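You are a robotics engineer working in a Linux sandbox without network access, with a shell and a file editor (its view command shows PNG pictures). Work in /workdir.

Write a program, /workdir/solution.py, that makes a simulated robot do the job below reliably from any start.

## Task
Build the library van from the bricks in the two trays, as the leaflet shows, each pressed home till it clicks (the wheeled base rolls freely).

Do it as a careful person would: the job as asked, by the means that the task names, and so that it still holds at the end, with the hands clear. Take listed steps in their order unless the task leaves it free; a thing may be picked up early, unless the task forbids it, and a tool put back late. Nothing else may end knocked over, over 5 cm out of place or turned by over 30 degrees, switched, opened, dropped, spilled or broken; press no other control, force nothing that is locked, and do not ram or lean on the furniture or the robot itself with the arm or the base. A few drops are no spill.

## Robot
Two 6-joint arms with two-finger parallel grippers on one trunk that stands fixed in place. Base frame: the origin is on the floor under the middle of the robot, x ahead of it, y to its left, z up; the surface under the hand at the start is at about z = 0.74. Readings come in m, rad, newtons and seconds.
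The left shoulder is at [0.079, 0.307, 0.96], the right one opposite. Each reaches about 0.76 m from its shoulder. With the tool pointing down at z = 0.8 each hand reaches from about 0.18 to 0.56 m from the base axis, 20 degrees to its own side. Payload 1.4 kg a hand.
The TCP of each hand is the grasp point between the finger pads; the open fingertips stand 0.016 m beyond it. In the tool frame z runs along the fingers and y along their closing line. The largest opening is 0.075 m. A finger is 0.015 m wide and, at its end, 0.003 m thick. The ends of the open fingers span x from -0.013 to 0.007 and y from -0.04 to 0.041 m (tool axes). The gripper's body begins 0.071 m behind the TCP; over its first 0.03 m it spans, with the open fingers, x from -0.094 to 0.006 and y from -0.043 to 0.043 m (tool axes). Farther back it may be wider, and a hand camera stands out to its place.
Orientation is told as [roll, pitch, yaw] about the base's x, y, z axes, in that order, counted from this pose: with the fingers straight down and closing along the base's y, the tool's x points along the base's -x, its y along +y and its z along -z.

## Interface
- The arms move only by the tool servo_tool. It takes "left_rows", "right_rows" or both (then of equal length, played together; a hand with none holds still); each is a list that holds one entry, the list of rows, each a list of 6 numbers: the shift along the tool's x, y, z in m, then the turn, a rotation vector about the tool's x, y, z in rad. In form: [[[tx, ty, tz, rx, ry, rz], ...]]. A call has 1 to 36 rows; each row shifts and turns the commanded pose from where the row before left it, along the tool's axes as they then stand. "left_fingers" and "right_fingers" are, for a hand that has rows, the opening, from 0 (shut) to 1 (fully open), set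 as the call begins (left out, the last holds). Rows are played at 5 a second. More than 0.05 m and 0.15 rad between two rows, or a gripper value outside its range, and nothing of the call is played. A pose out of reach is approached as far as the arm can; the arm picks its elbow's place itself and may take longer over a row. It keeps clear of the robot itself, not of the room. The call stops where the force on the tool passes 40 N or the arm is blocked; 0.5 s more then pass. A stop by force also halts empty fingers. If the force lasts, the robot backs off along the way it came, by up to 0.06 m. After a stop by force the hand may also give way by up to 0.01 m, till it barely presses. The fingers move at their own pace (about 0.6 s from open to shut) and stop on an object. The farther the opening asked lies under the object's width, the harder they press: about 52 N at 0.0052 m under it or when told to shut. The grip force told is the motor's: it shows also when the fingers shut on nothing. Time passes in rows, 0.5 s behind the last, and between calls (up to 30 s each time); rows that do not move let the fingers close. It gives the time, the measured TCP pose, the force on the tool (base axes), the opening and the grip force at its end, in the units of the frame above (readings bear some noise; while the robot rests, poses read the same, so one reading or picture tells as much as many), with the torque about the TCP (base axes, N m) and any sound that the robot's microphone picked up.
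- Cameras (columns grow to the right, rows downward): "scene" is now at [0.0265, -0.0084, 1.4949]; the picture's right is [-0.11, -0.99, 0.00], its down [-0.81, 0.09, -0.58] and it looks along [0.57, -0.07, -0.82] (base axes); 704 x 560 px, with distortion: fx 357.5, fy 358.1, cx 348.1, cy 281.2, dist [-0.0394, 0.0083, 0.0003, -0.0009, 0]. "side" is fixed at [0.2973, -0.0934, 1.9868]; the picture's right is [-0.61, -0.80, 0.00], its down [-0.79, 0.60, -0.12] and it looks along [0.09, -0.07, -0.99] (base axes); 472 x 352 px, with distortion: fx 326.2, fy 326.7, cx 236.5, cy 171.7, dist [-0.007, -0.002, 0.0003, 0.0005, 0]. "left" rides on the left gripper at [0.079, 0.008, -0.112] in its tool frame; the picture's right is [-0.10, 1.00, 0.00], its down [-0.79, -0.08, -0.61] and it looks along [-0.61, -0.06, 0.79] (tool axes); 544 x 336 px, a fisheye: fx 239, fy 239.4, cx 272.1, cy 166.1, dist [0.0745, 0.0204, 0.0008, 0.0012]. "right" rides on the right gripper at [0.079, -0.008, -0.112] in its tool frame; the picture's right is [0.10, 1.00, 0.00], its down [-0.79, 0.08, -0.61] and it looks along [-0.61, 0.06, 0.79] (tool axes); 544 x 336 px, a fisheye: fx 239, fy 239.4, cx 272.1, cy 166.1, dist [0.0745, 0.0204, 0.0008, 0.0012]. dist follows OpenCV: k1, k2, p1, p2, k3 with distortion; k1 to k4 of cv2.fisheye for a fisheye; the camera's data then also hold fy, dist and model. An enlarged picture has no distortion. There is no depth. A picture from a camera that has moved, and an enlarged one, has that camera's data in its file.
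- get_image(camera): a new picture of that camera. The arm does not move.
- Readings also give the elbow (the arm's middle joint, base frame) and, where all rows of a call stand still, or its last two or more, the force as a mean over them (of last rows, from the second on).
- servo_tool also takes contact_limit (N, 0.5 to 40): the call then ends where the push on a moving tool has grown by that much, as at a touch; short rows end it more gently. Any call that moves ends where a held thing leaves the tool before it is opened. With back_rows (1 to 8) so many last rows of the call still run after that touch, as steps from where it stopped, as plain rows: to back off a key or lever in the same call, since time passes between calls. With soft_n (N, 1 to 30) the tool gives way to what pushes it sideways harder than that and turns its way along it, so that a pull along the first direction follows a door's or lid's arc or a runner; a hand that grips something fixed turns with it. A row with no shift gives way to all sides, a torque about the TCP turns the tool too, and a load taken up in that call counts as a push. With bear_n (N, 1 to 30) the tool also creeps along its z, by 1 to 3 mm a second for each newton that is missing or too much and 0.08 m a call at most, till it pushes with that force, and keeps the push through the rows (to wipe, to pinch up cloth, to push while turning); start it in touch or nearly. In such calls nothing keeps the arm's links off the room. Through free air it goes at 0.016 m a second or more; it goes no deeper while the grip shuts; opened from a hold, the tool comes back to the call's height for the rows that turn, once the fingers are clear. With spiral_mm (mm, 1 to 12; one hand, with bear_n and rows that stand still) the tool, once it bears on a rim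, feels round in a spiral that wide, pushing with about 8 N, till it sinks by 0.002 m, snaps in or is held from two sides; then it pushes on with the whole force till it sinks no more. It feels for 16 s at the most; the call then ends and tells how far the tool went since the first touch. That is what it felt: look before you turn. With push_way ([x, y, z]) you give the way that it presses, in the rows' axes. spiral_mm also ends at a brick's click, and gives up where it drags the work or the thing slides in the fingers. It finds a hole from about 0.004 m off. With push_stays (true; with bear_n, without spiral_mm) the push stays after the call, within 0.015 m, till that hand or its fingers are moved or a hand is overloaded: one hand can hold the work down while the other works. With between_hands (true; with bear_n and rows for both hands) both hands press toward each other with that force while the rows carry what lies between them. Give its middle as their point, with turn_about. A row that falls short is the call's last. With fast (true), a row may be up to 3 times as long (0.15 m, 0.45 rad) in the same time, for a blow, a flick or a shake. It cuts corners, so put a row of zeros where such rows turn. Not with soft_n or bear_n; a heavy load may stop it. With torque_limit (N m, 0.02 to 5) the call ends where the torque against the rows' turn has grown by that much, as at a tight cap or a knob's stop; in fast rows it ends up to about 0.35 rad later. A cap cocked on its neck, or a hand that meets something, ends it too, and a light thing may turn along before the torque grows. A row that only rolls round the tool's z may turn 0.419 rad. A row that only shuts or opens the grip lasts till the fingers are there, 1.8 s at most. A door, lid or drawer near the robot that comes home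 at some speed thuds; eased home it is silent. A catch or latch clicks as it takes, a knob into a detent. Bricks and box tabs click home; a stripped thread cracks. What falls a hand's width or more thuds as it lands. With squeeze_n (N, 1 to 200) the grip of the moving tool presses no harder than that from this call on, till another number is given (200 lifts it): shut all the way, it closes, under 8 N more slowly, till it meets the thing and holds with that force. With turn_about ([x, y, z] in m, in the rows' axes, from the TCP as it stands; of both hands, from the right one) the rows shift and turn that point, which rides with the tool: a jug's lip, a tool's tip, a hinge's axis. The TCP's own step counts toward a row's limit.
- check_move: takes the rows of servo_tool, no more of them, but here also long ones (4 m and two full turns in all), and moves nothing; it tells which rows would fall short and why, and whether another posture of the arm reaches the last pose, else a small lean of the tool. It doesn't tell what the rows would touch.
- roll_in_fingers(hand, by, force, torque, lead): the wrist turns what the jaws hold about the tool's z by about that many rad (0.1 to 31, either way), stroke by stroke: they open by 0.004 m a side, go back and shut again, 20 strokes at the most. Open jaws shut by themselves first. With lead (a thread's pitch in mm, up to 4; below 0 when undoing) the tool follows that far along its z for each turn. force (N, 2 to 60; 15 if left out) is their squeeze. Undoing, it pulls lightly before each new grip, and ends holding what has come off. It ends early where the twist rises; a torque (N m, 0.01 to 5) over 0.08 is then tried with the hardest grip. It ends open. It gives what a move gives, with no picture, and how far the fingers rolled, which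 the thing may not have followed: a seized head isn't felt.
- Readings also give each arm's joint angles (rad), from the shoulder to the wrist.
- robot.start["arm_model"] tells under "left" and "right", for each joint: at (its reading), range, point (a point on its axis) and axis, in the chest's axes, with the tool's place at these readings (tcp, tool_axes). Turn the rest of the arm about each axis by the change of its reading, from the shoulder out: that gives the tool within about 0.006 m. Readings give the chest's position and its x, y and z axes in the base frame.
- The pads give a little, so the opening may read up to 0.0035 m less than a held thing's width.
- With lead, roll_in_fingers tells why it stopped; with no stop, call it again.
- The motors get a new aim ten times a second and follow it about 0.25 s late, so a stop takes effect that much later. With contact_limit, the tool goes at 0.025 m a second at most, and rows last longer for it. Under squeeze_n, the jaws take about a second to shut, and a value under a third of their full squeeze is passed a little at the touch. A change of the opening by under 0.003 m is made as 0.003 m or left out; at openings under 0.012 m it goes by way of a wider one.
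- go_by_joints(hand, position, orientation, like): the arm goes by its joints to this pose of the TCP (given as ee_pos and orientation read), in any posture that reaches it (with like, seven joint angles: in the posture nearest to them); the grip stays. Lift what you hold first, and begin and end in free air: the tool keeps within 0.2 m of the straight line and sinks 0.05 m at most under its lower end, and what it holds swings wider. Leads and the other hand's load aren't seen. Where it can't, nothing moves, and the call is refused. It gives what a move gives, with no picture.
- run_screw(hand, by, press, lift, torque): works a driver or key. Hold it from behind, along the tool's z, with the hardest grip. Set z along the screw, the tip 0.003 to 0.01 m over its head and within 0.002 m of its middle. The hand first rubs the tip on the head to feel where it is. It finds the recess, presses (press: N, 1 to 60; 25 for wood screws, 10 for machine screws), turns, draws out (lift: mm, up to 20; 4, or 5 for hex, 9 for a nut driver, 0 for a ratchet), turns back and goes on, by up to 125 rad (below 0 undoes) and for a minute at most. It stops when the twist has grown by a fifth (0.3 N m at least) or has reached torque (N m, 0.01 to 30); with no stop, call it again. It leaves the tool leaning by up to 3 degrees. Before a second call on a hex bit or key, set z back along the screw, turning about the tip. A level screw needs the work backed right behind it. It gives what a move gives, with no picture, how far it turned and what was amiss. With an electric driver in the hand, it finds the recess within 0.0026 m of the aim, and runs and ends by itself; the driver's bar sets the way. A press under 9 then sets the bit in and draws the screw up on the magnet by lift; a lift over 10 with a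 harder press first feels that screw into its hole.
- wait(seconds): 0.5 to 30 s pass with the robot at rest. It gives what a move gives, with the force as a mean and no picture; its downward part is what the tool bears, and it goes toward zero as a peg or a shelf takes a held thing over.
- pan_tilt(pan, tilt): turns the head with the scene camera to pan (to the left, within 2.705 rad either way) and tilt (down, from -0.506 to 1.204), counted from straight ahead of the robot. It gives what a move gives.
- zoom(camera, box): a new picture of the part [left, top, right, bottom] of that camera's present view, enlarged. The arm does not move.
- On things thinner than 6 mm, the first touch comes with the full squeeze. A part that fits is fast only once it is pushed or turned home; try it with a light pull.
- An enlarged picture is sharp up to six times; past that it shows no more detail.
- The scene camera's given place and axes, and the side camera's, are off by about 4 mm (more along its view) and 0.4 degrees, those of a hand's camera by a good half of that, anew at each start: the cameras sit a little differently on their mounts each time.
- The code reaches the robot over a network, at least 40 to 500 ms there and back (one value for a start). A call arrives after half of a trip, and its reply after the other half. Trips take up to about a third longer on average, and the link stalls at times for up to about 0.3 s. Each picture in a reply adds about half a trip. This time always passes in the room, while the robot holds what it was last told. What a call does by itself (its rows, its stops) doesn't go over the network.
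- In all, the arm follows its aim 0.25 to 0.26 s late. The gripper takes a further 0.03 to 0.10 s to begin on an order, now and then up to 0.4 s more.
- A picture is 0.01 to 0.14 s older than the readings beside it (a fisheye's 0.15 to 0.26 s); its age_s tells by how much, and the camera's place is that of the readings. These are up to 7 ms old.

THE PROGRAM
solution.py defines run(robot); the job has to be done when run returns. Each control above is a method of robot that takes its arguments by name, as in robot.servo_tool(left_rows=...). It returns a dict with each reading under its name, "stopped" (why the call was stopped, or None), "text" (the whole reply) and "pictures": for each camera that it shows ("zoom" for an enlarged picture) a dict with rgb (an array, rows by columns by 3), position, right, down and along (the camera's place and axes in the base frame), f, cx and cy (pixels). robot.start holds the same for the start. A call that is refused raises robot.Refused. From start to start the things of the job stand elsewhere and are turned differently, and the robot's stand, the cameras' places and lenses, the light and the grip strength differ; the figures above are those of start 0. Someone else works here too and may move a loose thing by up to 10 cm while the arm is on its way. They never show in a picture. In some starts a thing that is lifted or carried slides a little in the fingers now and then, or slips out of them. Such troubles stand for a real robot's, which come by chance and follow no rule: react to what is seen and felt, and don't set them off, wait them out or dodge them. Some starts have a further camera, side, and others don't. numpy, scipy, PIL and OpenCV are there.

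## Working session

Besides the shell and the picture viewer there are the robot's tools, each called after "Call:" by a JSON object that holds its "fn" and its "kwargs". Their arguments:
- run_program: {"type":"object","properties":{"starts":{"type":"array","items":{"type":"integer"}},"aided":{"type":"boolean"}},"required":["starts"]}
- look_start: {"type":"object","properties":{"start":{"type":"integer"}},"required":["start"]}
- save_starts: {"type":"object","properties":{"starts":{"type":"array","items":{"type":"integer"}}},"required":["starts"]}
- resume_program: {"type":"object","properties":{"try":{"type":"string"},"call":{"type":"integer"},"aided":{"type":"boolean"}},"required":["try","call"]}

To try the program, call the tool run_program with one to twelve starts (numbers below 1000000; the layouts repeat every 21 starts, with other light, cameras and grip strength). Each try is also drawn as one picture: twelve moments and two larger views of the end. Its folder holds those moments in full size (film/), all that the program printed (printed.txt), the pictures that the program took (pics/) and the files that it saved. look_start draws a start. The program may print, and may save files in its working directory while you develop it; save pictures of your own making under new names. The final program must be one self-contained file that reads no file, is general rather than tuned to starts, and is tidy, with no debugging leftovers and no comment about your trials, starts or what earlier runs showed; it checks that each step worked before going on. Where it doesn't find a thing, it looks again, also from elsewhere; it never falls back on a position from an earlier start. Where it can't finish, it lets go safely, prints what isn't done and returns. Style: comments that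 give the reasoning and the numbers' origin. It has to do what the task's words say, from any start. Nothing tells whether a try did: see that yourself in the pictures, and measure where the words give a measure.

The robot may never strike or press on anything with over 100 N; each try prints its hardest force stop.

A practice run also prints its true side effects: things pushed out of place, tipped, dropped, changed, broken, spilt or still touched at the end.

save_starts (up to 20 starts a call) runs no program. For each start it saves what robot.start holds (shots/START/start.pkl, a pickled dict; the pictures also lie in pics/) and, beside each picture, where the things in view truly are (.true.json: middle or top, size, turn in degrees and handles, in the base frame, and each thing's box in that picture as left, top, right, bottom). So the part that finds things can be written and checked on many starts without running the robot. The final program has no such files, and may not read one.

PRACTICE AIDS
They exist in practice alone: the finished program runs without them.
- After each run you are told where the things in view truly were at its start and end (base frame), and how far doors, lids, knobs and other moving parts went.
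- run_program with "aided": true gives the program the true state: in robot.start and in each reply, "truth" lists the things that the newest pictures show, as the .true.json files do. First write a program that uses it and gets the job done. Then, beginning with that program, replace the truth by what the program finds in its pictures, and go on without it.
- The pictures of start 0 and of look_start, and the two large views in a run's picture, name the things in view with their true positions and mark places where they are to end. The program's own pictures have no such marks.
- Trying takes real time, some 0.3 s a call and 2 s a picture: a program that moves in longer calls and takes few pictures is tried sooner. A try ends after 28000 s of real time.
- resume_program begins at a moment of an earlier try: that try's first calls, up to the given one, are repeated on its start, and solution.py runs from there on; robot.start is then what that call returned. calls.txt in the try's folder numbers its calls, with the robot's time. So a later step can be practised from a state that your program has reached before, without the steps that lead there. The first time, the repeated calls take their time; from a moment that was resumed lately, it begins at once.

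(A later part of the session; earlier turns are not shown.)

```bash
cd /workdir && for f in lib.py h.py spy.py r9.py e8.py e15.py e17.py s2.py a8.py util.py; do echo "#### $f"; cat dev/$f; done; ls runs
```

```text
#### lib.py
import glob as _g
for _f in sorted(_g.glob('/workdir/src/*.py')): exec(compile(open(_f).read(),_f,'exec'))
np.set_printoptions(precision=3,suppress=True,linewidth=170)
import os as _os
_N=[0];SPY=[None];VERBOSE=[True]
def _ts(T):
    t=twist_of(T);return '['+' '.join('%.1f'%v for v in np.r_[t[:3]*1e3,t[3:]/DEG])+']'
def note(tag,picture=None,shapes=(),screens=None,**k):
    n=SPY[0].n if SPY[0] else 0
    def f(v):
        if isinstance(v,np.ndarray): return _ts(v) if v.shape==(4,4) else '['+' '.join('%.3g'%x for x in v.ravel())+']'
        return '%.3g'%v if isinstance(v,float) else str(v)
    with open('notes.txt','a') as o: print(n,tag,*[f'{a}={f(v)}' for a,v in k.items()],file=o)
    if picture is not None:
        _os.makedirs('fits',exist_ok=True);im=picture.rgb[:,:,::-1].copy()
        for i,(shape,frame) in enumerate(shapes):
            e=visible_edges(picture,shape,frame,screens[i] if isinstance(screens,list) else screens)
            for u in picture.project(apply(frame,e[:,:3]))[0]:
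                if abs(u).max()<5000: cv2.circle(im,(int(u[0]*16),int(u[1]*16)),12,[(0,0,255),(255,0,255),(255,100,0)][i%3],-1,cv2.LINE_AA,4)
        for c,w in(((255,255,255),3),((0,0,0),1)): cv2.putText(im,f'{n} {tag}',(4,16),0,.55,c,w,cv2.LINE_AA)
        _N[0]+=1;cv2.imwrite(f'fits/{n:04d}_{_N[0]%10}.jpg',im)
#### h.py
from lib import *
from spy import Spy
KIND={'wheeled base':'base','two-by-four brick':'brick 2x4','one-by-two brick':'brick 1x2','two-by-four building plate':'plate 2x4','two-by-four sloped brick':'slope 2x4','one-by-two window frame':'window 1x2','one-by-four window frame':'window 1x4'}
def truth_parts(things):
    out=[]
    for t in things:
        c,n=t['name'].split(' ',1)
        if n in KIND: out.append(Part(KIND[n],c,flat(t['centre'][0],t['centre'][1],t['foot_top_z'][0],t['yaw']*DEG)))
    return out
def tool(p,yaw,tilt=0): return pose(turn((0,0,yaw))@turn((0,-tilt,0))@FINGERS_DOWN,p)
PARK=np.array([-.5,-.1,1.62,1.3,1.57,0])
#### spy.py
"""dev only: logs every call and reply"""
import pickle,time,numpy as np
class Spy:
    def __init__(s,robot):
        s._r=robot;s.start=robot.start;s.Refused=robot.Refused;s.log=[];s._f=open('log.pkl','ab');s.n=0
        s._put(('start',{},s._strip(robot.start)))
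    def _strip(s,r):
        o={k:v for k,v in r.items() if k!='pictures'}
        o['pictures']={c:{k:v for k,v in p.items() if k!='rgb'} for c,p in r.get('pictures',{}).items()}
        return o
    def _put(s,x): pickle.dump(x,s._f);s._f.flush()
    def note(s,tag,**k): s._put(('note',tag,k))
    def __getattr__(s,name):
        f=getattr(s._r,name)
        def g(**k):
            s.n+=1
            r=f(**k);s._put((name,k,s._strip(r)));return r
        return g
def load(d):
    o=[]
    with open(d+'/log.pkl','rb') as f:
        while 1:
            try:o.append(pickle.load(f))
            except EOFError:return o
#### r9.py
import sys; sys.path.insert(0,'/workdir/dev')
from h import *
import lib,pickle
def extra(r): return {k:v for k,v in r.items() if not k.startswith(('left','right','chest','head','text','pict','truth'))}
def restore(robot):
    s0=pickle.load(open('/workdir/shots/9/start.pkl','rb'));cur=robot.start
    robot=Spy(robot);SPY[0]=robot;robot.start=s0
    B=Bench(robot);S=pickle.load(open('/workdir/runs/010_start9/state.pkl','rb'))
    h=[x for x in B.hands if x.name==S['hand']][0];h.__dict__.update(S['st']);B.furniture=S['fu']
    base=Part('base','black',S['base']);base.seen_as=h.sightings[-1][2:];p=Part('brick 2x4','teal',np.eye(4));h.held=p;B.parts=[base,p];sl=S['sl']
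    def rel(reach=.006):
        "held brick in slot frame, by picture only"
        pic=h.look(apply(base.frame,base.shape.corners),.004);sc=B.screens(h,base)
        g=search(pic,base.shape,[base.frame],reach,sc)[0][1]
        f=refine(pic,base.shape,g,[.005]*3+[.03]*3,.003,sc);f=refine(pic,base.shape,f.frame,[.005]*3+[.03]*3,.0012,sc)
        rel.base=f.frame
        return inverse(f.frame@sl)@h.tool@h.hold,f.score
    return B,h,base,p,sl,rel
#### e8.py
import sys; sys.path.insert(0,'/workdir/dev')
from h import *
import lib
def run(robot):
    robot=Spy(robot);SPY[0]=robot
    B=Bench(robot)
    for h in B.hands: B.park(h)
    robot.pan_tilt(pan=0,tilt=1.0)
    r=robot.get_image(camera='scene')
    B.furniture=Furniture(r['pictures']['scene']);B.parts=truth_parts(r['truth'])
    for h in B.hands:
        m=h.mount;f=h.find_own_fingers();note('fingers',score=f.score,change=h.mount@inverse(m))
    base=[p for p in B.parts if p.kind=='base'][0]
    def choose(p,grips,hands):
        ob=B.obstacles(p)
        for g in grips:
            for h in hands:
                if h.joints_for(p.frame@g.tool,.08) is not None and h.joints_for(p.frame@g.tool@shift(z=-.055),.04) is not None and B.opening_for(p,g,ob)[1]>.003: return h,g
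        return None,None
    h,g=choose(base,grips_for('base',(0,10,20,30,40),(0,-10,10,-18,18)),B.hands)
    B.pick(h,base,g)
    ob=B.obstacles(base);best=[]
    for x in np.arange(.32,.44,.01):
        for y in np.arange(-.1,.11,.02):
            for yaw in(0,np.pi):
                F=flat(x,y,TABLE,yaw)
                if h.joints_for(F@inverse(h.hold),.08) is not None and x-.065>B.furniture.front: best.append((min(.012,ob.distance(apply(F,box_points(bounds(base.shape),.008))).min())-.02*abs(y)-.02*abs(x-.36),x,y,yaw))
    _,x,y,yaw=max(best);note('site',b=np.array(max(best)))
    B.put_down(h,flat(x,y,TABLE,yaw));B.park(h)
    if yaw: base.frame=base.frame@spin(z=np.pi)
    base.seen_as=None
    P=[p for p in B.parts if p.kind=='brick 2x4']
    slot=flat(PITCH,0,DIM['deck']*MM,np.pi/2)
    done=False
    for p in P:
        for h in B.hands:
            for sl in(slot,slot@spin(z=np.pi)):
                G=[g for g in grips_for(p.kind) if g.width>.06 and h.joints_for(base.frame@sl@g.tool,.1) is not None]
                hh,g=choose(p,G,[h])
                if g: done=True;break
            if done:break
        if done:break
    B.pick(h,p,g)
    def tgt(z): return base.frame@sl@shift(z=z)@inverse(h.hold)
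    B.travel(h,h.joints_for(tgt(.03),0))
    B.locate(h,base,.012);B.check_hold(h)
    for z in(.012,.007,.007):
        h.glide(tgt(z),step=.005);B.locate(h,base,.004);B.check_hold(h)
        note('hover',miss=inverse(base.frame@sl)@h.tool@h.hold)
    import pickle;pickle.dump(dict(hand=h.name,st={k:v for k,v in h.__dict__.items() if k not in('robot','held')},base=base.frame,sl=sl,fu=B.furniture,n=robot.n),open('state.pkl','wb'))
    for n in(3,8,15,25,35):
        h.send([STILL]*8,bear_n=n);note('bear',n=n,F=h.force,stop=h.reply['stopped'],extra={k:v for k,v in h.reply.items() if not k.startswith(('left','right','chest','head','text','pict','truth'))})
        B.locate(h,base,.012);B.check_hold(h)
        note('   ',miss=inverse(base.frame@sl)@h.tool@h.hold,base=base.frame)
#### e15.py
import sys; sys.path.insert(0,'/workdir/dev')
from r9 import *
def run(robot):
    B,h,base,p,sl,rel=restore(robot)
    D=DEAD_BAND;rng=np.random.default_rng(1)
    F=base.frame;tgt=lambda z,x=0,y=0: F@sl@shift(x,y,z)@inverse(h.hold)
    h.glide(tgt(.02,0,.006));h.glide(tgt(.009,0,.006))
    c=h.motors-SAG
    h.send(h.rows_to([c,c]))
    def predict(m):
        "landing miss after lowering by j1, and rates per joint"
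        q=h.joints;T=h.tool@h.hold;J=h.link.jacobian(h.true_joints(q),(h.link.forward(h.true_joints(q))@h.hold)[:3,3]);R=T[:3,:3].T
        J=np.vstack([R@J[:3],R@J[3:]]);t=twist_of(m)
        J2=J-np.outer(J[:,1],J[2]/J[2,1]);return t-J[:,1]*(t[2]-.0042)/J[2,1],J2
    W=[3,4,5];end=c+D*.7
    for cyc in range(14):
        want=np.array([0,.006,0])+np.r_[rng.uniform(-1,1,2)*MM,0]
        m,_=rel(.01);L,J=predict(m);note('hover',m=m,pred=(L[[0,1,5]]-want)*1e3)
        for i in range(3):
            d=np.linalg.solve(J[np.ix_([0,1,5],W)],want-L[[0,1,5]])
            if i==0: end[W]=h.motors[W]-SAG[W]+D[W]*.7+d if cyc==0 else end[W]+d*0
            else: end[W]+=d
            e=c.copy();e[W]=end[W];b=e.copy();b[W]-=2*D[W]+.02;c[W]=e[W]-.7*D[W]
            h.send(h.rows_to([b,b,e,e,e,e,c]))
            m,_=rel(.01);L,J=predict(m);note('  adj',d=d*1e3*(i>0),pred=(L[[0,1,5]]-want)*1e3,z=m[2,3]*1e3,lead=(end-h.motors)[W]*1e3,q=h.motors[:3]*1e3%100)
        dn=c.copy();dn[1]=h.motors[1]+(m[2,3]-.0042)/.45+D[1]+.010
        h.send(h.rows_to(list(np.linspace(c,dn,7)[1:])+[dn]))
        m,_=rel(.01);note('  LAND',err=(twist_of(m)-L)*1e3,F=h.force,q=h.motors*1e3%100)
        up=c.copy();up[1]=h.motors[1]-D[1]-.012;c[1]=h.motors[1]-.012
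        h.send(h.rows_to([up,up,up,c]))
#### e17.py
import sys; sys.path.insert(0,'/workdir/dev')
from h import *
import pickle,time
def run(robot):
    robot=Spy(robot);SPY[0]=robot
    B=Bench(robot);H=B.hands;D=np.array([7,21,14,10.5,11.7,10.5])*1e-3;rng=np.random.default_rng(1);out=[]
    def both(A):
        R=[h.rows_to(a) for h,a in zip(H,A)];n=max(map(len,R));R=[r+[STILL]*(n-len(r)) for r in R]
        r=robot.servo_tool(left_rows=[R[0]],right_rows=[R[1]])
        for h in H: h.read(r)
    for h in H:
        T=h.link.forward(h.motors);t=time.time();m=h.motors
        r=robot.go_by_joints(hand=h.name,position=T[:3,3].tolist(),orientation=Rotation.from_matrix(T[:3,:3]@FINGERS_DOWN).as_euler('xyz').tolist(),like=list(h.reply[h.name+'_joint angles']))
        h.read(r);h.aim=m;note('sync',t=r['time'],real=time.time()-t,moved=(h.motors-m)*1e3,keys=[k for k in r if not k.startswith(('left','right'))])
    for r,az,z,tilt,yaw in((.25,0,.84,0,0),(.33,.7,.84,0,1.5),(.40,.3,.84,0,-1.5),(.46,-.3,.82,0,0),(.58,.3,.82,.7,0)):
        Q=[h.joints_for(tool((.06+r*np.cos(az),sg*(.3-r*np.sin(az)),z),-sg*az+yaw,tilt)) for h,sg in zip(H,(1,-1))]
        for h,q in zip(H,Q): h.follow(joint_path(h.joints,q+(0,-.25,0,0,0,0),q))
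        for i in range(8):
                s=(-1)**i;A=[];aa=[]
                for q in Q:
                    a=q+rng.uniform(-4e-3,4e-3,6);S=s*np.array([1,1,-1,-1,1,1]);e=a+S*D;b=a-S*(D+.025);aa.append(e)
                    A.append([b,b,b]+list(np.linspace(b,e,6)[1:])+[e])
                both(A)
                for h,e in zip(H,aa): out.append((h.name,r,(e-h.motors),S))
    for key in sorted({o[:2] for o in out}):
        v=np.array([o[2] for o in out if o[:2]==key])*1e3;S=np.array([o[3] for o in out if o[:2]==key]);c=v.mean(0);hb=(v*S).mean(0)
        note(str(key),centre=c.round(1),half=hb.round(1),sd=(v-c-hb*S).std(0).round(1))
#### s2.py
import sys,time,pickle,collections; sys.path.insert(0,'/workdir/dev')
from util import *
W=[('black','base')]+[('teal','brick 2x4')]*3+[('teal','slope 2x4')]+[(c,'brick 1x2') for c in('red','yellow','blue','green','purple','orange')]+[('white','window 1x2')]*2+[('white','window 1x4')]*2+[('teal','plate 2x4')]*2+[('white','plate 3x4')]+[('yellow','slope 2x2')]*2+[('orange','round 1x1')]
ims=[]
for s in (0,1,3,5,6,8):
    t=time.time()
    fu=Furniture(picdata(sorted(glob.glob(f'runs/005_start{s}/pics/*_scene.png'))[1]))
    print(s,'front %.3f'%fu.front,'leaflet',fu.leaflet.ravel(),[(T[:2,3],round(yaw_of(T)/DEG,1),h) for T,h in fu.trays])
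    pic=Picture(stitch([picdata(f) for f in sorted(glob.glob(f'runs/005_start{s}/pics/*_zoom.png'))[:8]]))
    P=find_parts(pic,fu,W)
    c=collections.Counter((p.colour,p.kind) for p in P);w=collections.Counter(W)
    print('  %.1fs'%(time.time()-t),'missing',dict(w-c),'extra',dict(c-w),' '.join('%s%s:%.2f/%d'%(p.colour[0],p.kind[0]+p.kind[-3::2],p.score,p.evidence) for p in P))
    th={}
    for f in glob.glob(f'shots/{s}/pics/*.true.json'):
        for t in json.load(open(f))['things']: th[(t['name'],tuple(t['centre']))]=t
    e=np.array([min((p.middle-t['centre'] for p in P),key=np.linalg.norm) for t in th.values()])*1e3
    print('  err',e.mean(0),e.std(0),abs(e-e.mean(0)).max(0))
    im=draw(pic,[(p.shape,p.frame) for p in P])
    for T,h in fu.trays: cv2.polylines(im,[pic.project(apply(T,[(a*h[0],b*h[1],TRAY_RIM_TOP) for a,b in((1,1),(1,-1),(-1,-1),(-1,1))]))[0].astype(np.int32)],True,(255,0,0))
    cv2.polylines(im,[pic.project(np.c_[fu.leaflet,[.74,.74]])[0].astype(np.int32),pic.project(np.array([(fu.front,y,.74) for y in(-.5,.5)]))[0].astype(np.int32)],False,(255,0,0),2)
    ims.append(im[150:1000,150:2350])
mont([ims[2],ims[5]],1,'dev/m1.png',.8)
#### a8.py
import sys; sys.path.insert(0,'/workdir/dev')
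from util import *; import pickle
S=pickle.load(open('runs/010_start9/state.pkl','rb'));sl=S['sl'];hold=S['st']['hold'];mount=S['st']['mount']
br,ba=SHAPES['brick 2x4'],SHAPES['base']
fing=make_fingers(.0629).solids
def multi(pic,sh,G,sc,ys=(0,),zs=(0,)):
    fs=[]
    for y in ys:
      for z in zs:
        g=search(pic,sh,[G@shift(z=z)],y,sc)[0][1] if y else G@shift(z=z)
        f=refine(pic,sh,g,[.005]*3+[.05]*3,.002,sc);fs.append(refine(pic,sh,f.frame,[.005]*3+[.05]*3,.0008,sc))
    return max(fs,key=lambda f:f.score),fs
fs=sorted(glob.glob('runs/014_start9/pics/*_zoom.png'))[-53:]
H=hold
for f in fs:
    pic=Picture(picdata(f),mount.copy())
    if pic.f>800:
        H=multi(pic,br,H,fing)[0].frame;print('   hold',ts(inverse(hold)@H));continue
    sc=fing+br.solids.moved(H)
    F,al=multi(pic,ba,H@shift(z=-.003)@inverse(sl),sc,(0,.008),(-.002,0,.002))
    H2=multi(pic,br,H,fing)[0].frame
    print(f[-12:-9],ts(inverse(F.frame@sl)@H),'%.2f'%F.score,'same pic',ts(inverse(F.frame@sl)@H2)[:4],sum(a.score>F.score-.01 for a in al))
#### util.py
import glob,json,os
from lib import *
import lib
from spy import load
from mont import mont
def picdata(png):
    d=json.load(open(png[:-4]+'.json'));d['rgb']=cv2.imread(png)[:,:,::-1].copy();return d
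def draw(pic,items,screens=None,im=None,up=1):
    im=cv2.resize(pic.rgb[:,:,::-1].copy(),None,fx=up,fy=up,interpolation=cv2.INTER_CUBIC) if im is None else im
    for k,(shape,frame) in enumerate(items):
        e=visible_edges(pic,shape,frame,screens)
        for u in pic.project(apply(frame,e[:,:3]))[0]:
            cv2.circle(im,(int(((u[0]+.5)*up-.5)*16),int(((u[1]+.5)*up-.5)*16)),14,[(0,0,255),(255,0,255),(255,100,0)][k%3],-1,cv2.LINE_AA,4)
    return im
def txt(im,s,p=(4,16),c=(0,0,0)):
    cv2.putText(im,s,p,0,.5,(255,255,255),3,cv2.LINE_AA);cv2.putText(im,s,p,0,.5,c,1,cv2.LINE_AA);return im
def ts(T): 
    t=twist_of(T);return np.r_[t[:3]*1e3,t[3:]/DEG].round(2)
002_start0
003_start0
004_start1
004_start4
005_start0
005_start1
005_start3
005_start5
005_start6
005_start8
006_start0
007_start0
007_start5
007_start7
008_start5
009_start5
010_start13
010_start9
011_start9
012_start9
013_start9
014_start9
015_start9
016_start9
017_start9
018_start0
019_start0
019_start21
```

View /workdir/dev/m1.png

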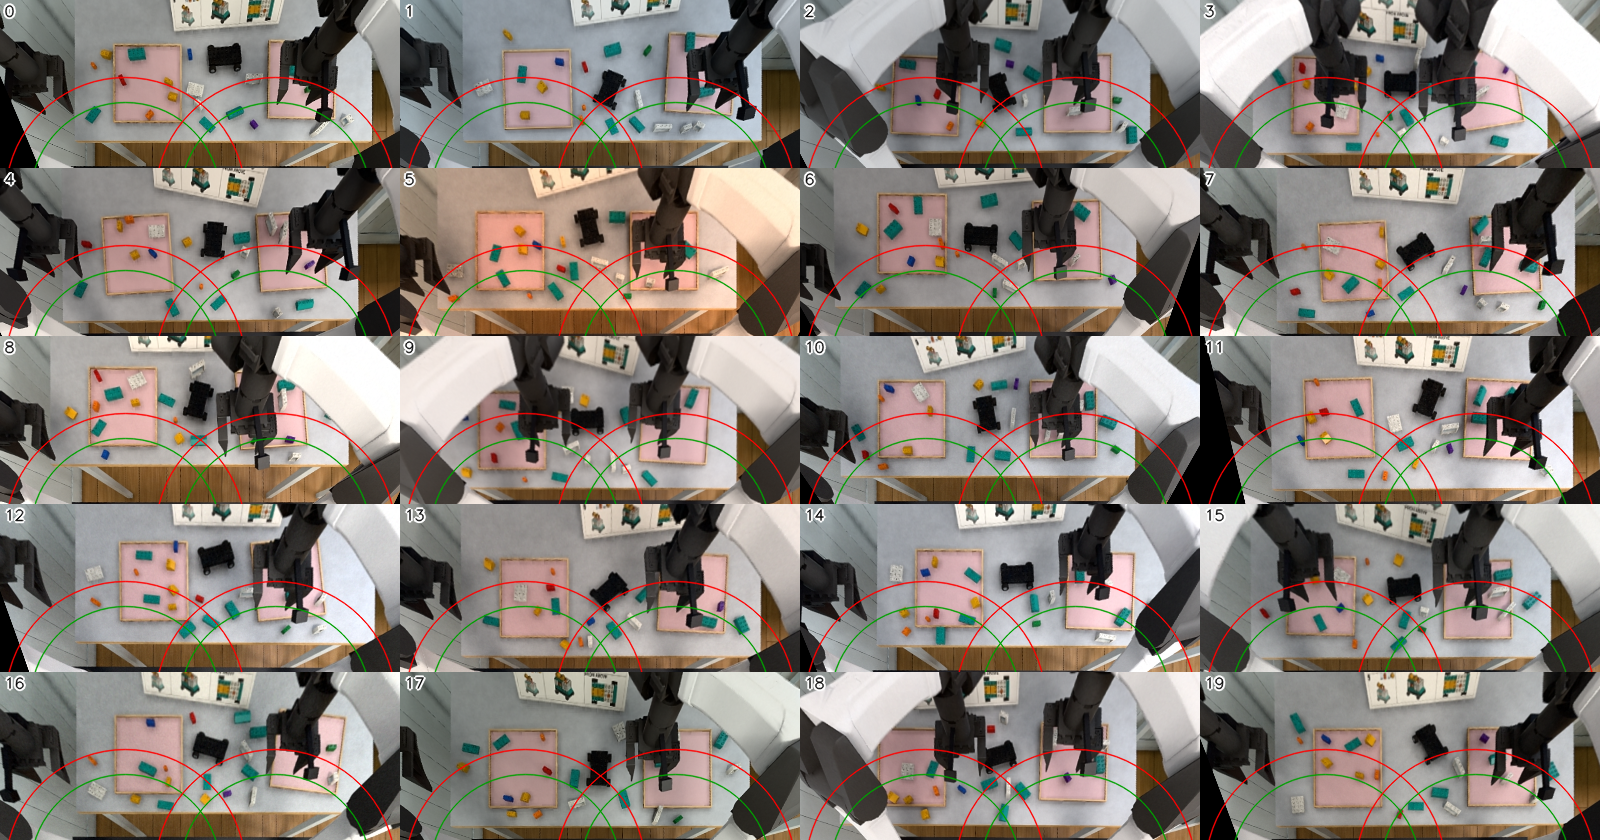

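```bash
cd /workdir && ls runs/010_start9 runs/010_start9/fits runs/005_start0 runs/005_start0/pics | head -120; cat runs/010_start9/notes.txt; cat dev/mont.py; cat dev/e3.py; cat dev/a11.py
```

```text
runs/005_start0:
calls.txt
film
film.png
log.pkl
pics
printed.txt
solution.py

runs/005_start0/pics:
000_left.json
000_left.png
000_right.json
000_right.png
000_scene.json
000_scene.png
000_side.json
000_side.png
004_scene.json
004_scene.png
005_zoom.json
005_zoom.png
006_zoom.json
006_zoom.png
007_zoom.json
007_zoom.png
008_zoom.json
008_zoom.png
009_zoom.json
009_zoom.png
010_zoom.json
010_zoom.png
011_zoom.json
011_zoom.png
012_zoom.json
012_zoom.png
013_zoom.json
013_zoom.png
015_zoom.json
015_zoom.png

runs/010_start9:
calls.txt
film
film.png
fits
log.pkl
notes.txt
pics
printed.txt
solution.py
state.pkl

runs/010_start9/fits:
0008_1.jpg
0010_2.jpg
0012_3.jpg
0014_4.jpg
0018_5.jpg
0020_6.jpg
0024_7.jpg
0027_8.jpg
0029_9.jpg
0031_0.jpg
0035_1.jpg
0037_2.jpg
0038_3.jpg
0040_4.jpg
0041_5.jpg
0043_6.jpg
0044_7.jpg
0046_8.jpg
0047_9.jpg
0049_0.jpg
0050_1.jpg
0052_2.jpg
0053_3.jpg
0055_4.jpg
0056_5.jpg
0058_6.jpg
0059_7.jpg
5 fingers score=0.348 change=[-0.0 0.0 0.0 0.0 0.0 0.0]
6 fingers score=0.392 change=[2.3 0.7 2.3 0.0 0.0 -0.0]
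8 locate hand=left part=black base score=0.346 miss=[-8.7 -4.4 1.5 -2.6 1.9 0.6]
10 locate hand=left part=black base score=0.307 miss=[2.6 0.4 0.6 0.3 -0.1 -0.5]
10 above miss=[6.1 -1.4 3.9 0.4 0.5 -0.9]
12 locate hand=left part=black base score=0.351 miss=[-1.3 0.3 -0.7 -0.2 -0.0 0.4]
12 above miss=[-1.3 -4.8 4.5 0.5 0.6 0.9]
14 locate hand=left part=black base score=0.344 miss=[0.6 -1.3 -0.8 -0.1 0.1 -0.3]
14 above miss=[5.1 -1.5 3.5 0.8 0.2 -0.8]
15 at grip miss=[-4.1 -3.9 -12.3 -0.5 0.2 0.1] force=[-3.3 2.7 6.5]
16 shut miss=[-5.7 1.7 -11.4 -1.8 0.0 0.2] force=[-6 2.6 6.6] opening=0.0594
18 hold score=0.0721 miss=[-0.2 2.1 0.2 1.9 -0.1 0.3] opening=0.0594
18 site b=[0.00726 0.43 0.02 0]
20 hold score=0.371 miss=[8.2 -0.9 -0.3 -2.0 -0.2 0.1] opening=0.0594
21 down miss=[1.8 1.5 -1.1 -0.2 0.2 -0.4] force=[-1.7 2.4 4.2]
24 locate hand=left part=black base score=0.435 miss=[1.1 0.7 -0.0 -0.4 -0.3 0.1]
27 locate hand=left part=teal brick 2x4 score=0.578 miss=[-8.6 0.7 -1.2 -0.2 -0.1 -0.3]
29 locate hand=left part=teal brick 2x4 score=0.555 miss=[-0.4 -0.3 -0.1 -0.2 -0.1 0.1]
29 above miss=[-1.7 2.6 3.7 -0.4 -0.6 -0.0]
31 locate hand=left part=teal brick 2x4 score=0.548 miss=[0.8 -0.4 -1.1 -0.1 -0.1 0.2]
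31 above miss=[-0.3 -0.6 -0.1 0.3 -0.2 0.4]
32 at grip miss=[0.1 2.4 2.3 -0.5 0.1 -0.2] force=[-0.1 0.4 2.2]
33 shut miss=[0.0 2.7 2.7 -0.5 0.1 -0.2] force=[1.3 0.2 2.7] opening=0.0629
35 hold score=0.481 miss=[0.4 -0.2 0.8 -0.4 0.3 -0.1] opening=0.0629
37 locate hand=left part=black base score=0.379 miss=[-5.6 2.7 2.2 0.7 0.3 0.9]
38 hold score=0.512 miss=[-0.0 0.1 0.0 0.0 -0.2 0.1] opening=0.0629
40 locate hand=left part=black base score=0.378 miss=[1.4 -1.6 -2.1 -0.4 0.3 -0.4]
41 hold score=0.525 miss=[-0.0 -0.0 0.0 -0.1 0.0 -0.0] opening=0.0629
41 hover miss=[3.4 3.5 11.7 -0.3 -0.7 0.6]
43 locate hand=left part=black base score=0.386 miss=[-1.1 0.1 0.9 0.2 -0.1 0.1]
44 hold score=0.538 miss=[-0.0 -0.0 0.0 -0.1 0.1 -0.0] opening=0.0629
44 hover miss=[2.8 2.8 4.2 0.6 0.1 -0.3]
46 locate hand=left part=black base score=0.38 miss=[-0.6 1.6 -0.2 -0.2 -0.1 0.0]
47 hold score=0.532 miss=[0.0 0.0 0.1 0.0 -0.0 0.0] opening=0.0629
47 hover miss=[-0.1 2.4 4.8 0.5 -0.5 0.1]
48 bear n=3 F=[5.6 -3.5 6.7] stop=None extra={'stopped': None, 'time': 83.6}
49 locate hand=left part=black base score=0.356 miss=[1.1 -1.3 -1.1 0.1 -0.3 -0.1]
50 hold score=0.534 miss=[-0.0 -0.0 -0.0 -0.0 0.0 -0.0] opening=0.0629
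50     miss=[-0.1 2.4 4.9 0.5 -0.3 0.2] base=[426.4 22.9 739.0 -0.0 -0.3 -0.1]
51 bear n=8 F=[5.5 -3.3 9.1] stop=None extra={'stopped': None, 'time': 87.4}
52 locate hand=left part=black base score=0.358 miss=[-0.7 0.4 -1.3 0.0 0.2 0.0]
53 hold score=0.535 miss=[0.0 0.0 0.0 -0.0 -0.0 0.0] opening=0.0629
53     miss=[-0.1 2.5 4.8 0.4 -0.4 0.2] base=[425.6 23.4 738.0 0.0 -0.1 -0.1]
54 bear n=15 F=[5 -2.1 13] stop=None extra={'stopped': None, 'time': 91.1}
55 locate hand=left part=black base score=0.365 miss=[0.9 -0.6 -0.5 0.2 0.6 -0.2]
56 hold score=0.535 miss=[-0.0 -0.0 -0.0 0.0 0.0 -0.0] opening=0.0629
56     miss=[-0.2 2.3 3.9 -0.9 0.3 0.4] base=[426.5 22.8 737.7 0.2 0.4 -0.3]
57 bear n=25 F=[3.6 -2 22.4] stop=None extra={'stopped': None, 'time': 94.8}
58 locate hand=left part=black base score=0.375 miss=[-1.2 0.8 -0.4 0.0 0.0 0.0]
59 hold score=0.538 miss=[0.0 0.0 0.0 0.0 -0.0 0.0] opening=0.0629
59     miss=[-0.2 2.3 3.9 -1.0 0.4 0.4] base=[425.1 23.6 737.6 0.2 0.4 -0.2]
import sys,cv2,numpy as np
def mont(ims,cols,out,scale=1.0):
    ims=[cv2.imread(i) if isinstance(i,str) else i for i in ims]
    if scale!=1: ims=[cv2.resize(i,None,fx=scale,fy=scale,interpolation=cv2.INTER_CUBIC if scale>1 else cv2.INTER_AREA) for i in ims]
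    h=max(i.shape[0] for i in ims);w=max(i.shape[1] for i in ims)
    rows=(len(ims)+cols-1)//cols
    M=np.zeros((rows*h,cols*w,3),np.uint8)
    for k,i in enumerate(ims):
        M[k//cols*h:k//cols*h+i.shape[0],k%cols*w:k%cols*w+i.shape[1]]=i
    cv2.imwrite(out,M)
if __name__=='__main__':
    mont(sys.argv[4:],int(sys.argv[2]),sys.argv[1],float(sys.argv[3]))
import sys; sys.path.insert(0,'/workdir/dev')
from kin0 import *; from spy import Spy
def run(robot):
    robot=Spy(robot)
    K={h:Kin(robot.start,h) for h in('left','right')}
    C={h:rpose(robot.start,h) for h in K}
    Q={h:K[h].ik(C[h],K[h].at) for h in K}
    def go(tg,**k):
        args={}
        n=int(max(abs(tg[h]-Q[h]).max() for h in tg)/.06)+2
        for h in tg:
            rows=[];q0=Q[h]
            for t in np.r_[np.linspace(0,1,n+1)[1:],1,1]:
                q=q0+(tg[h]-q0)*t
                T=K[h].fk(q);D=inv(C[h])@T;rows.append(list(D[:3,3])+list(logrot(D[:3,:3])));C[h]=T;Q[h]=q
            args[h+'_rows']=[rows]
        return robot.servo_tool(**args,**k)
    park={'left':np.array([-.5,-.1,1.62,1.3,1.57,0]),'right':np.array([-.5,-.1,1.62,1.3,1.57,0])}
    r=go(park); print(r['left_ee_pos'],r['right_ee_pos'])
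    robot.pan_tilt(pan=0,tilt=1.0)
    robot.get_image(camera='scene')
    for x in (20,180,340,500):
        for y in (150,270):
            robot.zoom(camera='scene',box=[x,y,x+190,y+151])
    for h in K:
        robot.zoom(camera=h,box=[172,60,372,260])
import sys; sys.path.insert(0,'/workdir/dev')
from util import *
ims=[]
for s in range(20):
    d=picdata(glob.glob(f'shots/{s}/pics/*scene.png')[0])
    x,y=np.meshgrid(np.arange(.85,.18,-.004),np.arange(.8,-.8,-.004),indexing='ij')
    local=apply(inverse(camera_pose(d)),np.dstack([x,y,np.full_like(x,TABLE+.005)]))
    im=cv2.remap(d['rgb'][:,:,::-1].copy(),lens_pixels(d,local).astype(np.float32),None,cv2.INTER_LINEAR)
    for sy in(.3,-.3):
        for r,c in((.38,(0,160,0)),(.48,(0,0,255))): cv2.circle(im,(int((.8-sy)/.004),int((.85-.06)/.004)),int(r/.004),c,1,cv2.LINE_AA)
    ims.append(txt(im,str(s)))
mont(ims,4,'dev/m1.png')
```

```bash
cd /workdir && python dev/mont.py dev/m2.png 4 1 runs/010_start9/fits/0012_3.jpg runs/010_start9/fits/0031_0.jpg runs/010_start9/fits/0046_8.jpg runs/010_start9/fits/0047_9.jpg && python -c "
import cv2;print(cv2.imread('/workdir/dev/m2.png').shape)"; cat runs/019_start0/notes.txt | cut -c1-220; cat runs/017_start9/notes.txt | head -40 | cut -c1-200
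```

```text
(544, 2176, 3)
1 sync t=0.9 real=0.489 moved=[0 0 0 0 0 0] keys=['stopped', 'text', 'time', 'chest position', 'chest axes', 'head pan, tilt', 'pictures']
2 sync t=2 real=0.547 moved=[-2 0 0 0 0 0] keys=['stopped', 'text', 'time', 'chest position', 'chest axes', 'head pan, tilt', 'pictures']
54 ('left', 0.25) centre=[0.1 -2.5 -1.2 -1 -0.1 0.7] half=[6.8 16.4 14.5 10.9 12.4 9.9] sd=[1 2.5 2.2 2.4 0.6 0.5]
54 ('left', 0.33) centre=[2.7 -3.2 1.2 -4.4 -0.3 2.9] half=[7.4 19.4 15.1 11.9 13.2 8.7] sd=[1.7 2.1 3.4 2.2 1.9 1.8]
54 ('left', 0.4) centre=[3.3 -6.2 3.9 -3.7 1.8 3] half=[7 22.9 13.4 13.7 12.6 8.9] sd=[1.1 2.2 3 4 2.2 1.6]
54 ('left', 0.46) centre=[1.5 -18.3 22.2 -12.5 -0 0.4] half=[7.3 24.5 8.9 12.9 12.5 10.4] sd=[1.3 5.6 6.9 3.8 1.5 1.5]
54 ('left', 0.58) centre=[2.5 -12 8.8 -4.9 1.3 0.7] half=[5.1 29 14.3 18.4 11.5 10.1] sd=[1 1.2 3.1 3.6 2.8 1.3]
54 ('right', 0.25) centre=[-0.6 1 -4.5 0.6 -0.4 -0.5] half=[8.7 14.9 12.6 12.5 12.7 11] sd=[1.6 1.1 1 1.4 2.4 1.5]
54 ('right', 0.33) centre=[-0.2 -1.4 -4.1 0 1.6 0.4] half=[8.7 19.4 14.3 10.8 13.1 12.1] sd=[2.2 3.4 4.6 4.4 1.9 2.8]
54 ('right', 0.4) centre=[0.5 -2.3 -2.8 -0.9 -0.3 1.1] half=[7.6 23.2 15.8 10.8 12 11] sd=[1.1 1.6 1.7 2 2 2.9]
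54 ('right', 0.46) centre=[-0.6 -2.4 -1 0.9 1.1 1.3] half=[6.8 25.3 10.4 11.5 11.5 10.6] sd=[1.3 2.8 5.1 3.8 1.2 1.2]
54 ('right', 0.58) centre=[-0.3 -3.3 -1.9 -3.3 2.6 -0.1] half=[7.2 28.7 17.7 16.9 12.3 10.7] sd=[0.3 1.8 3.1 2.1 1.4 1.4]
4 hover m=[3.1 3.9 4.4 0.2 -0.2 0.3] pred=[3.1 -2.9 5.93]
6   adj d=[0 -0 -0] pred=[0.0202 -3.28 0.432] z=4.37 lead=[11.7 1.62 8.25] q=[72 41 5]
8   adj d=[9.62 -9.79 -0.833] pred=[0.918 -1.67 0.917] z=4.61 lead=[10.3 2.83 10.4] q=[72 38 10]
10   adj d=[2.94 -9.3 -1.24] pred=[-0.505 0.2 -1.24] z=4.98 lead=[15.2 1.53 9.18] q=[72 38 12]
12   LAND err=[-0.227 -1.94 0.278 25.8 7.01 -1.53] F=[1.4 -1.9 5.1] q=[72 38 13 71 45 83]
14 hover m=[-1.4 5.7 8.3 1.2 1.5 -0.1] pred=[0.338 0.128 -1.27]
16   adj d=[-0 -0 0] pred=[-1.18 -0.867 0.455] z=8.01 lead=[11.2 10.5 7.18] q=[72 33 8]
18   adj d=[5.04 2.8 -0.617] pred=[0.868 4.01 3] z=9.13 lead=[6.25 13.3 5.56] q=[74 33 8]
20   adj d=[-14.1 7.27 -2.15] pred=[-1.33 -3.13 -3.71] z=7.64 lead=[13.1 15.6 8.41] q=[72 33 8]
22   LAND err=[-0.383 -0.000164 0.419 -3.1 -15.1 4.22] F=[-3.5 1.2 2.4] q=[72 40 10 67 41 81]
24 hover m=[-2.1 5.6 5.2 1.3 1.7 -0.2] pred=[-1.51 0.0782 -3.55]
26   adj d=[0 0 0] pred=[-1.77 -1.86 -1.93] z=4.64 lead=[15.1 15.6 8.41] q=[72 38 12]
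28   adj d=[9.47 3.1 1.58] pred=[-0.653 -0.786 -0.872] z=5 lead=[22.6 11.7 7.99] q=[72 36 12]
30   adj d=[3.8 0.879 0.75] pred=[0.289 -0.71 0.18] z=4.82 lead=[21.4 12.6 8.74] q=[72 36 13]
32   LAND err=[0.188 0.395 0.0807 0.947 -5.98 1.42] F=[-6.4 4 2.4] q=[72 41 8 81 48 83]
34 hover m=[-0.0 6.8 7.8 1.4 1.2 -0.0] pred=[0.187 2.11 -0.586]
36   adj d=[-0 0 0] pred=[-0.527 -1.36 -0.293] z=7.06 lead=[22.4 10.6 6.74] q=[72 33 12]
38   adj d=[5.2 -1.51 0.0664] pred=[0.779 3.43 -2.39] z=7.08 lead=[15.6 13.1 10.8] q=[71 33 13]
40   adj d=[-11.6 6.91 2.99] pred=[0.544 -0.00312 2.71] z=6.4 lead=[15 8.98 6.8] q=[72 33 15]
42   LAND err=[-0.0948 -0.132 0.418 -0.802 0.866 0.117] F=[-3.4 2.4 2.9] q=[72 38 15 71 57 86]
44 hover m=[0.8 3.4 7.7 2.5 1.3 0.1] pred=[1.56 -0.527 2.22]
46   adj d=[-0 -0 -0] pred=[0.397 -0.815 3.34] z=7.8 lead=[25 6.98 6.8] q=[72 26 20]
48   adj d=[1.24 -4.85 -3.5] pred=[0.0518 -1.19 2.71] z=7.47 lead=[19.2 9.12 5.3] q=[72 27 17]
50   adj d=[3.15 -4.25 -2.91] pred=[0.405 2.14 -2.86] z=8.36 lead=[17.3 10.9 7.39] q=[72 29 15]
52   LAND err=[-0.23 -0.155 0.703 -0.983 0.707 -0.149] F=[-4.2 2.5 3.1] q=[72 38 15 74 46 81]
54 hover m=[0.4 5.6 4.4 3.2 1.6 -0.3] pred=[-0.0138 -0.374 -4.89]
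56   adj d=[0 -0 0] pred=[0.162 2.68 -5.95] z=5.25 lead=[10.3 13.9 10.4] q=[72 38 13]
58   adj d=[-7.77 8.21 6.47] pred=[0.26 0.93 3.62] z=4.8 lead=[12.6 13.1 6.86] q=[72 34 19]
60   adj d=[-3.67 0.852 -3.47] pred=[0.14 -1.32 -1.68] z=3.93 lead=[10.9 12.9 8.39] q=[72 34 19]
62   LAND err=[0.118 1.81 0.496 -22.1 -6.51 0.854] F=[0.3 0.7 2.8] q=[72 36 19 67 53 83]
64 hover m=[1.1 5.4 4.0 2.6 1.1 0.1] pred=[1.43 -1.27 0.892]
66   adj d=[0 -0 -0] pred=[1.91 0.695 -1.35] z=4.73 lead=[19.9 10.9 8.39] q=[72 27 33]
68   adj d=[-5.98 -6.51 1.36] pred=[1.17 0.832 0.135] z=4.81 lead=[11.9 9.43 7.75] q=[72 29 29]
70   adj d=[-4.96 -2.96 -0.0546] pred=[0.602 -0.84 -0.743] z=4.24 lead=[6.97 10.5 9.7] q=[72 29 27]
72   LAND err=[-0.0261 1.65 0.653 -23.5 -5.9 -0.739] F=[-8.7 4.9 2.7] q=[72 38 15 71 48 83]
74 hover m=[0.2 7.4 4.9 1.4 1.2 -0.1] pred=[0.754 1.68 -1.51]
76   adj d=[-0 0 0] pred=[0.418 1.88 1.48] z=4.91 lead=[1.97 10.5 6.7] q=[71 34 19]
78   adj d=[-6.61 3.3 -1.16] pred=[-0.0084 -0.123 -0.789] z=4.03 lead=[-1.64 13.8 8.53] q=[72 33 20]
80   adj d=[0.461 -0.172 0.768] pred=[0.221 1.84 -0.959] z=4.78 lead=[4.82 9.59 9.3] q=[72 33 20]
82   LAND err=[-0.173 -0.229 0.571 -1.68 0.67 0.211] F=[-4.6 3.4 3.5] q=[72 34 20 60 52 83]
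```

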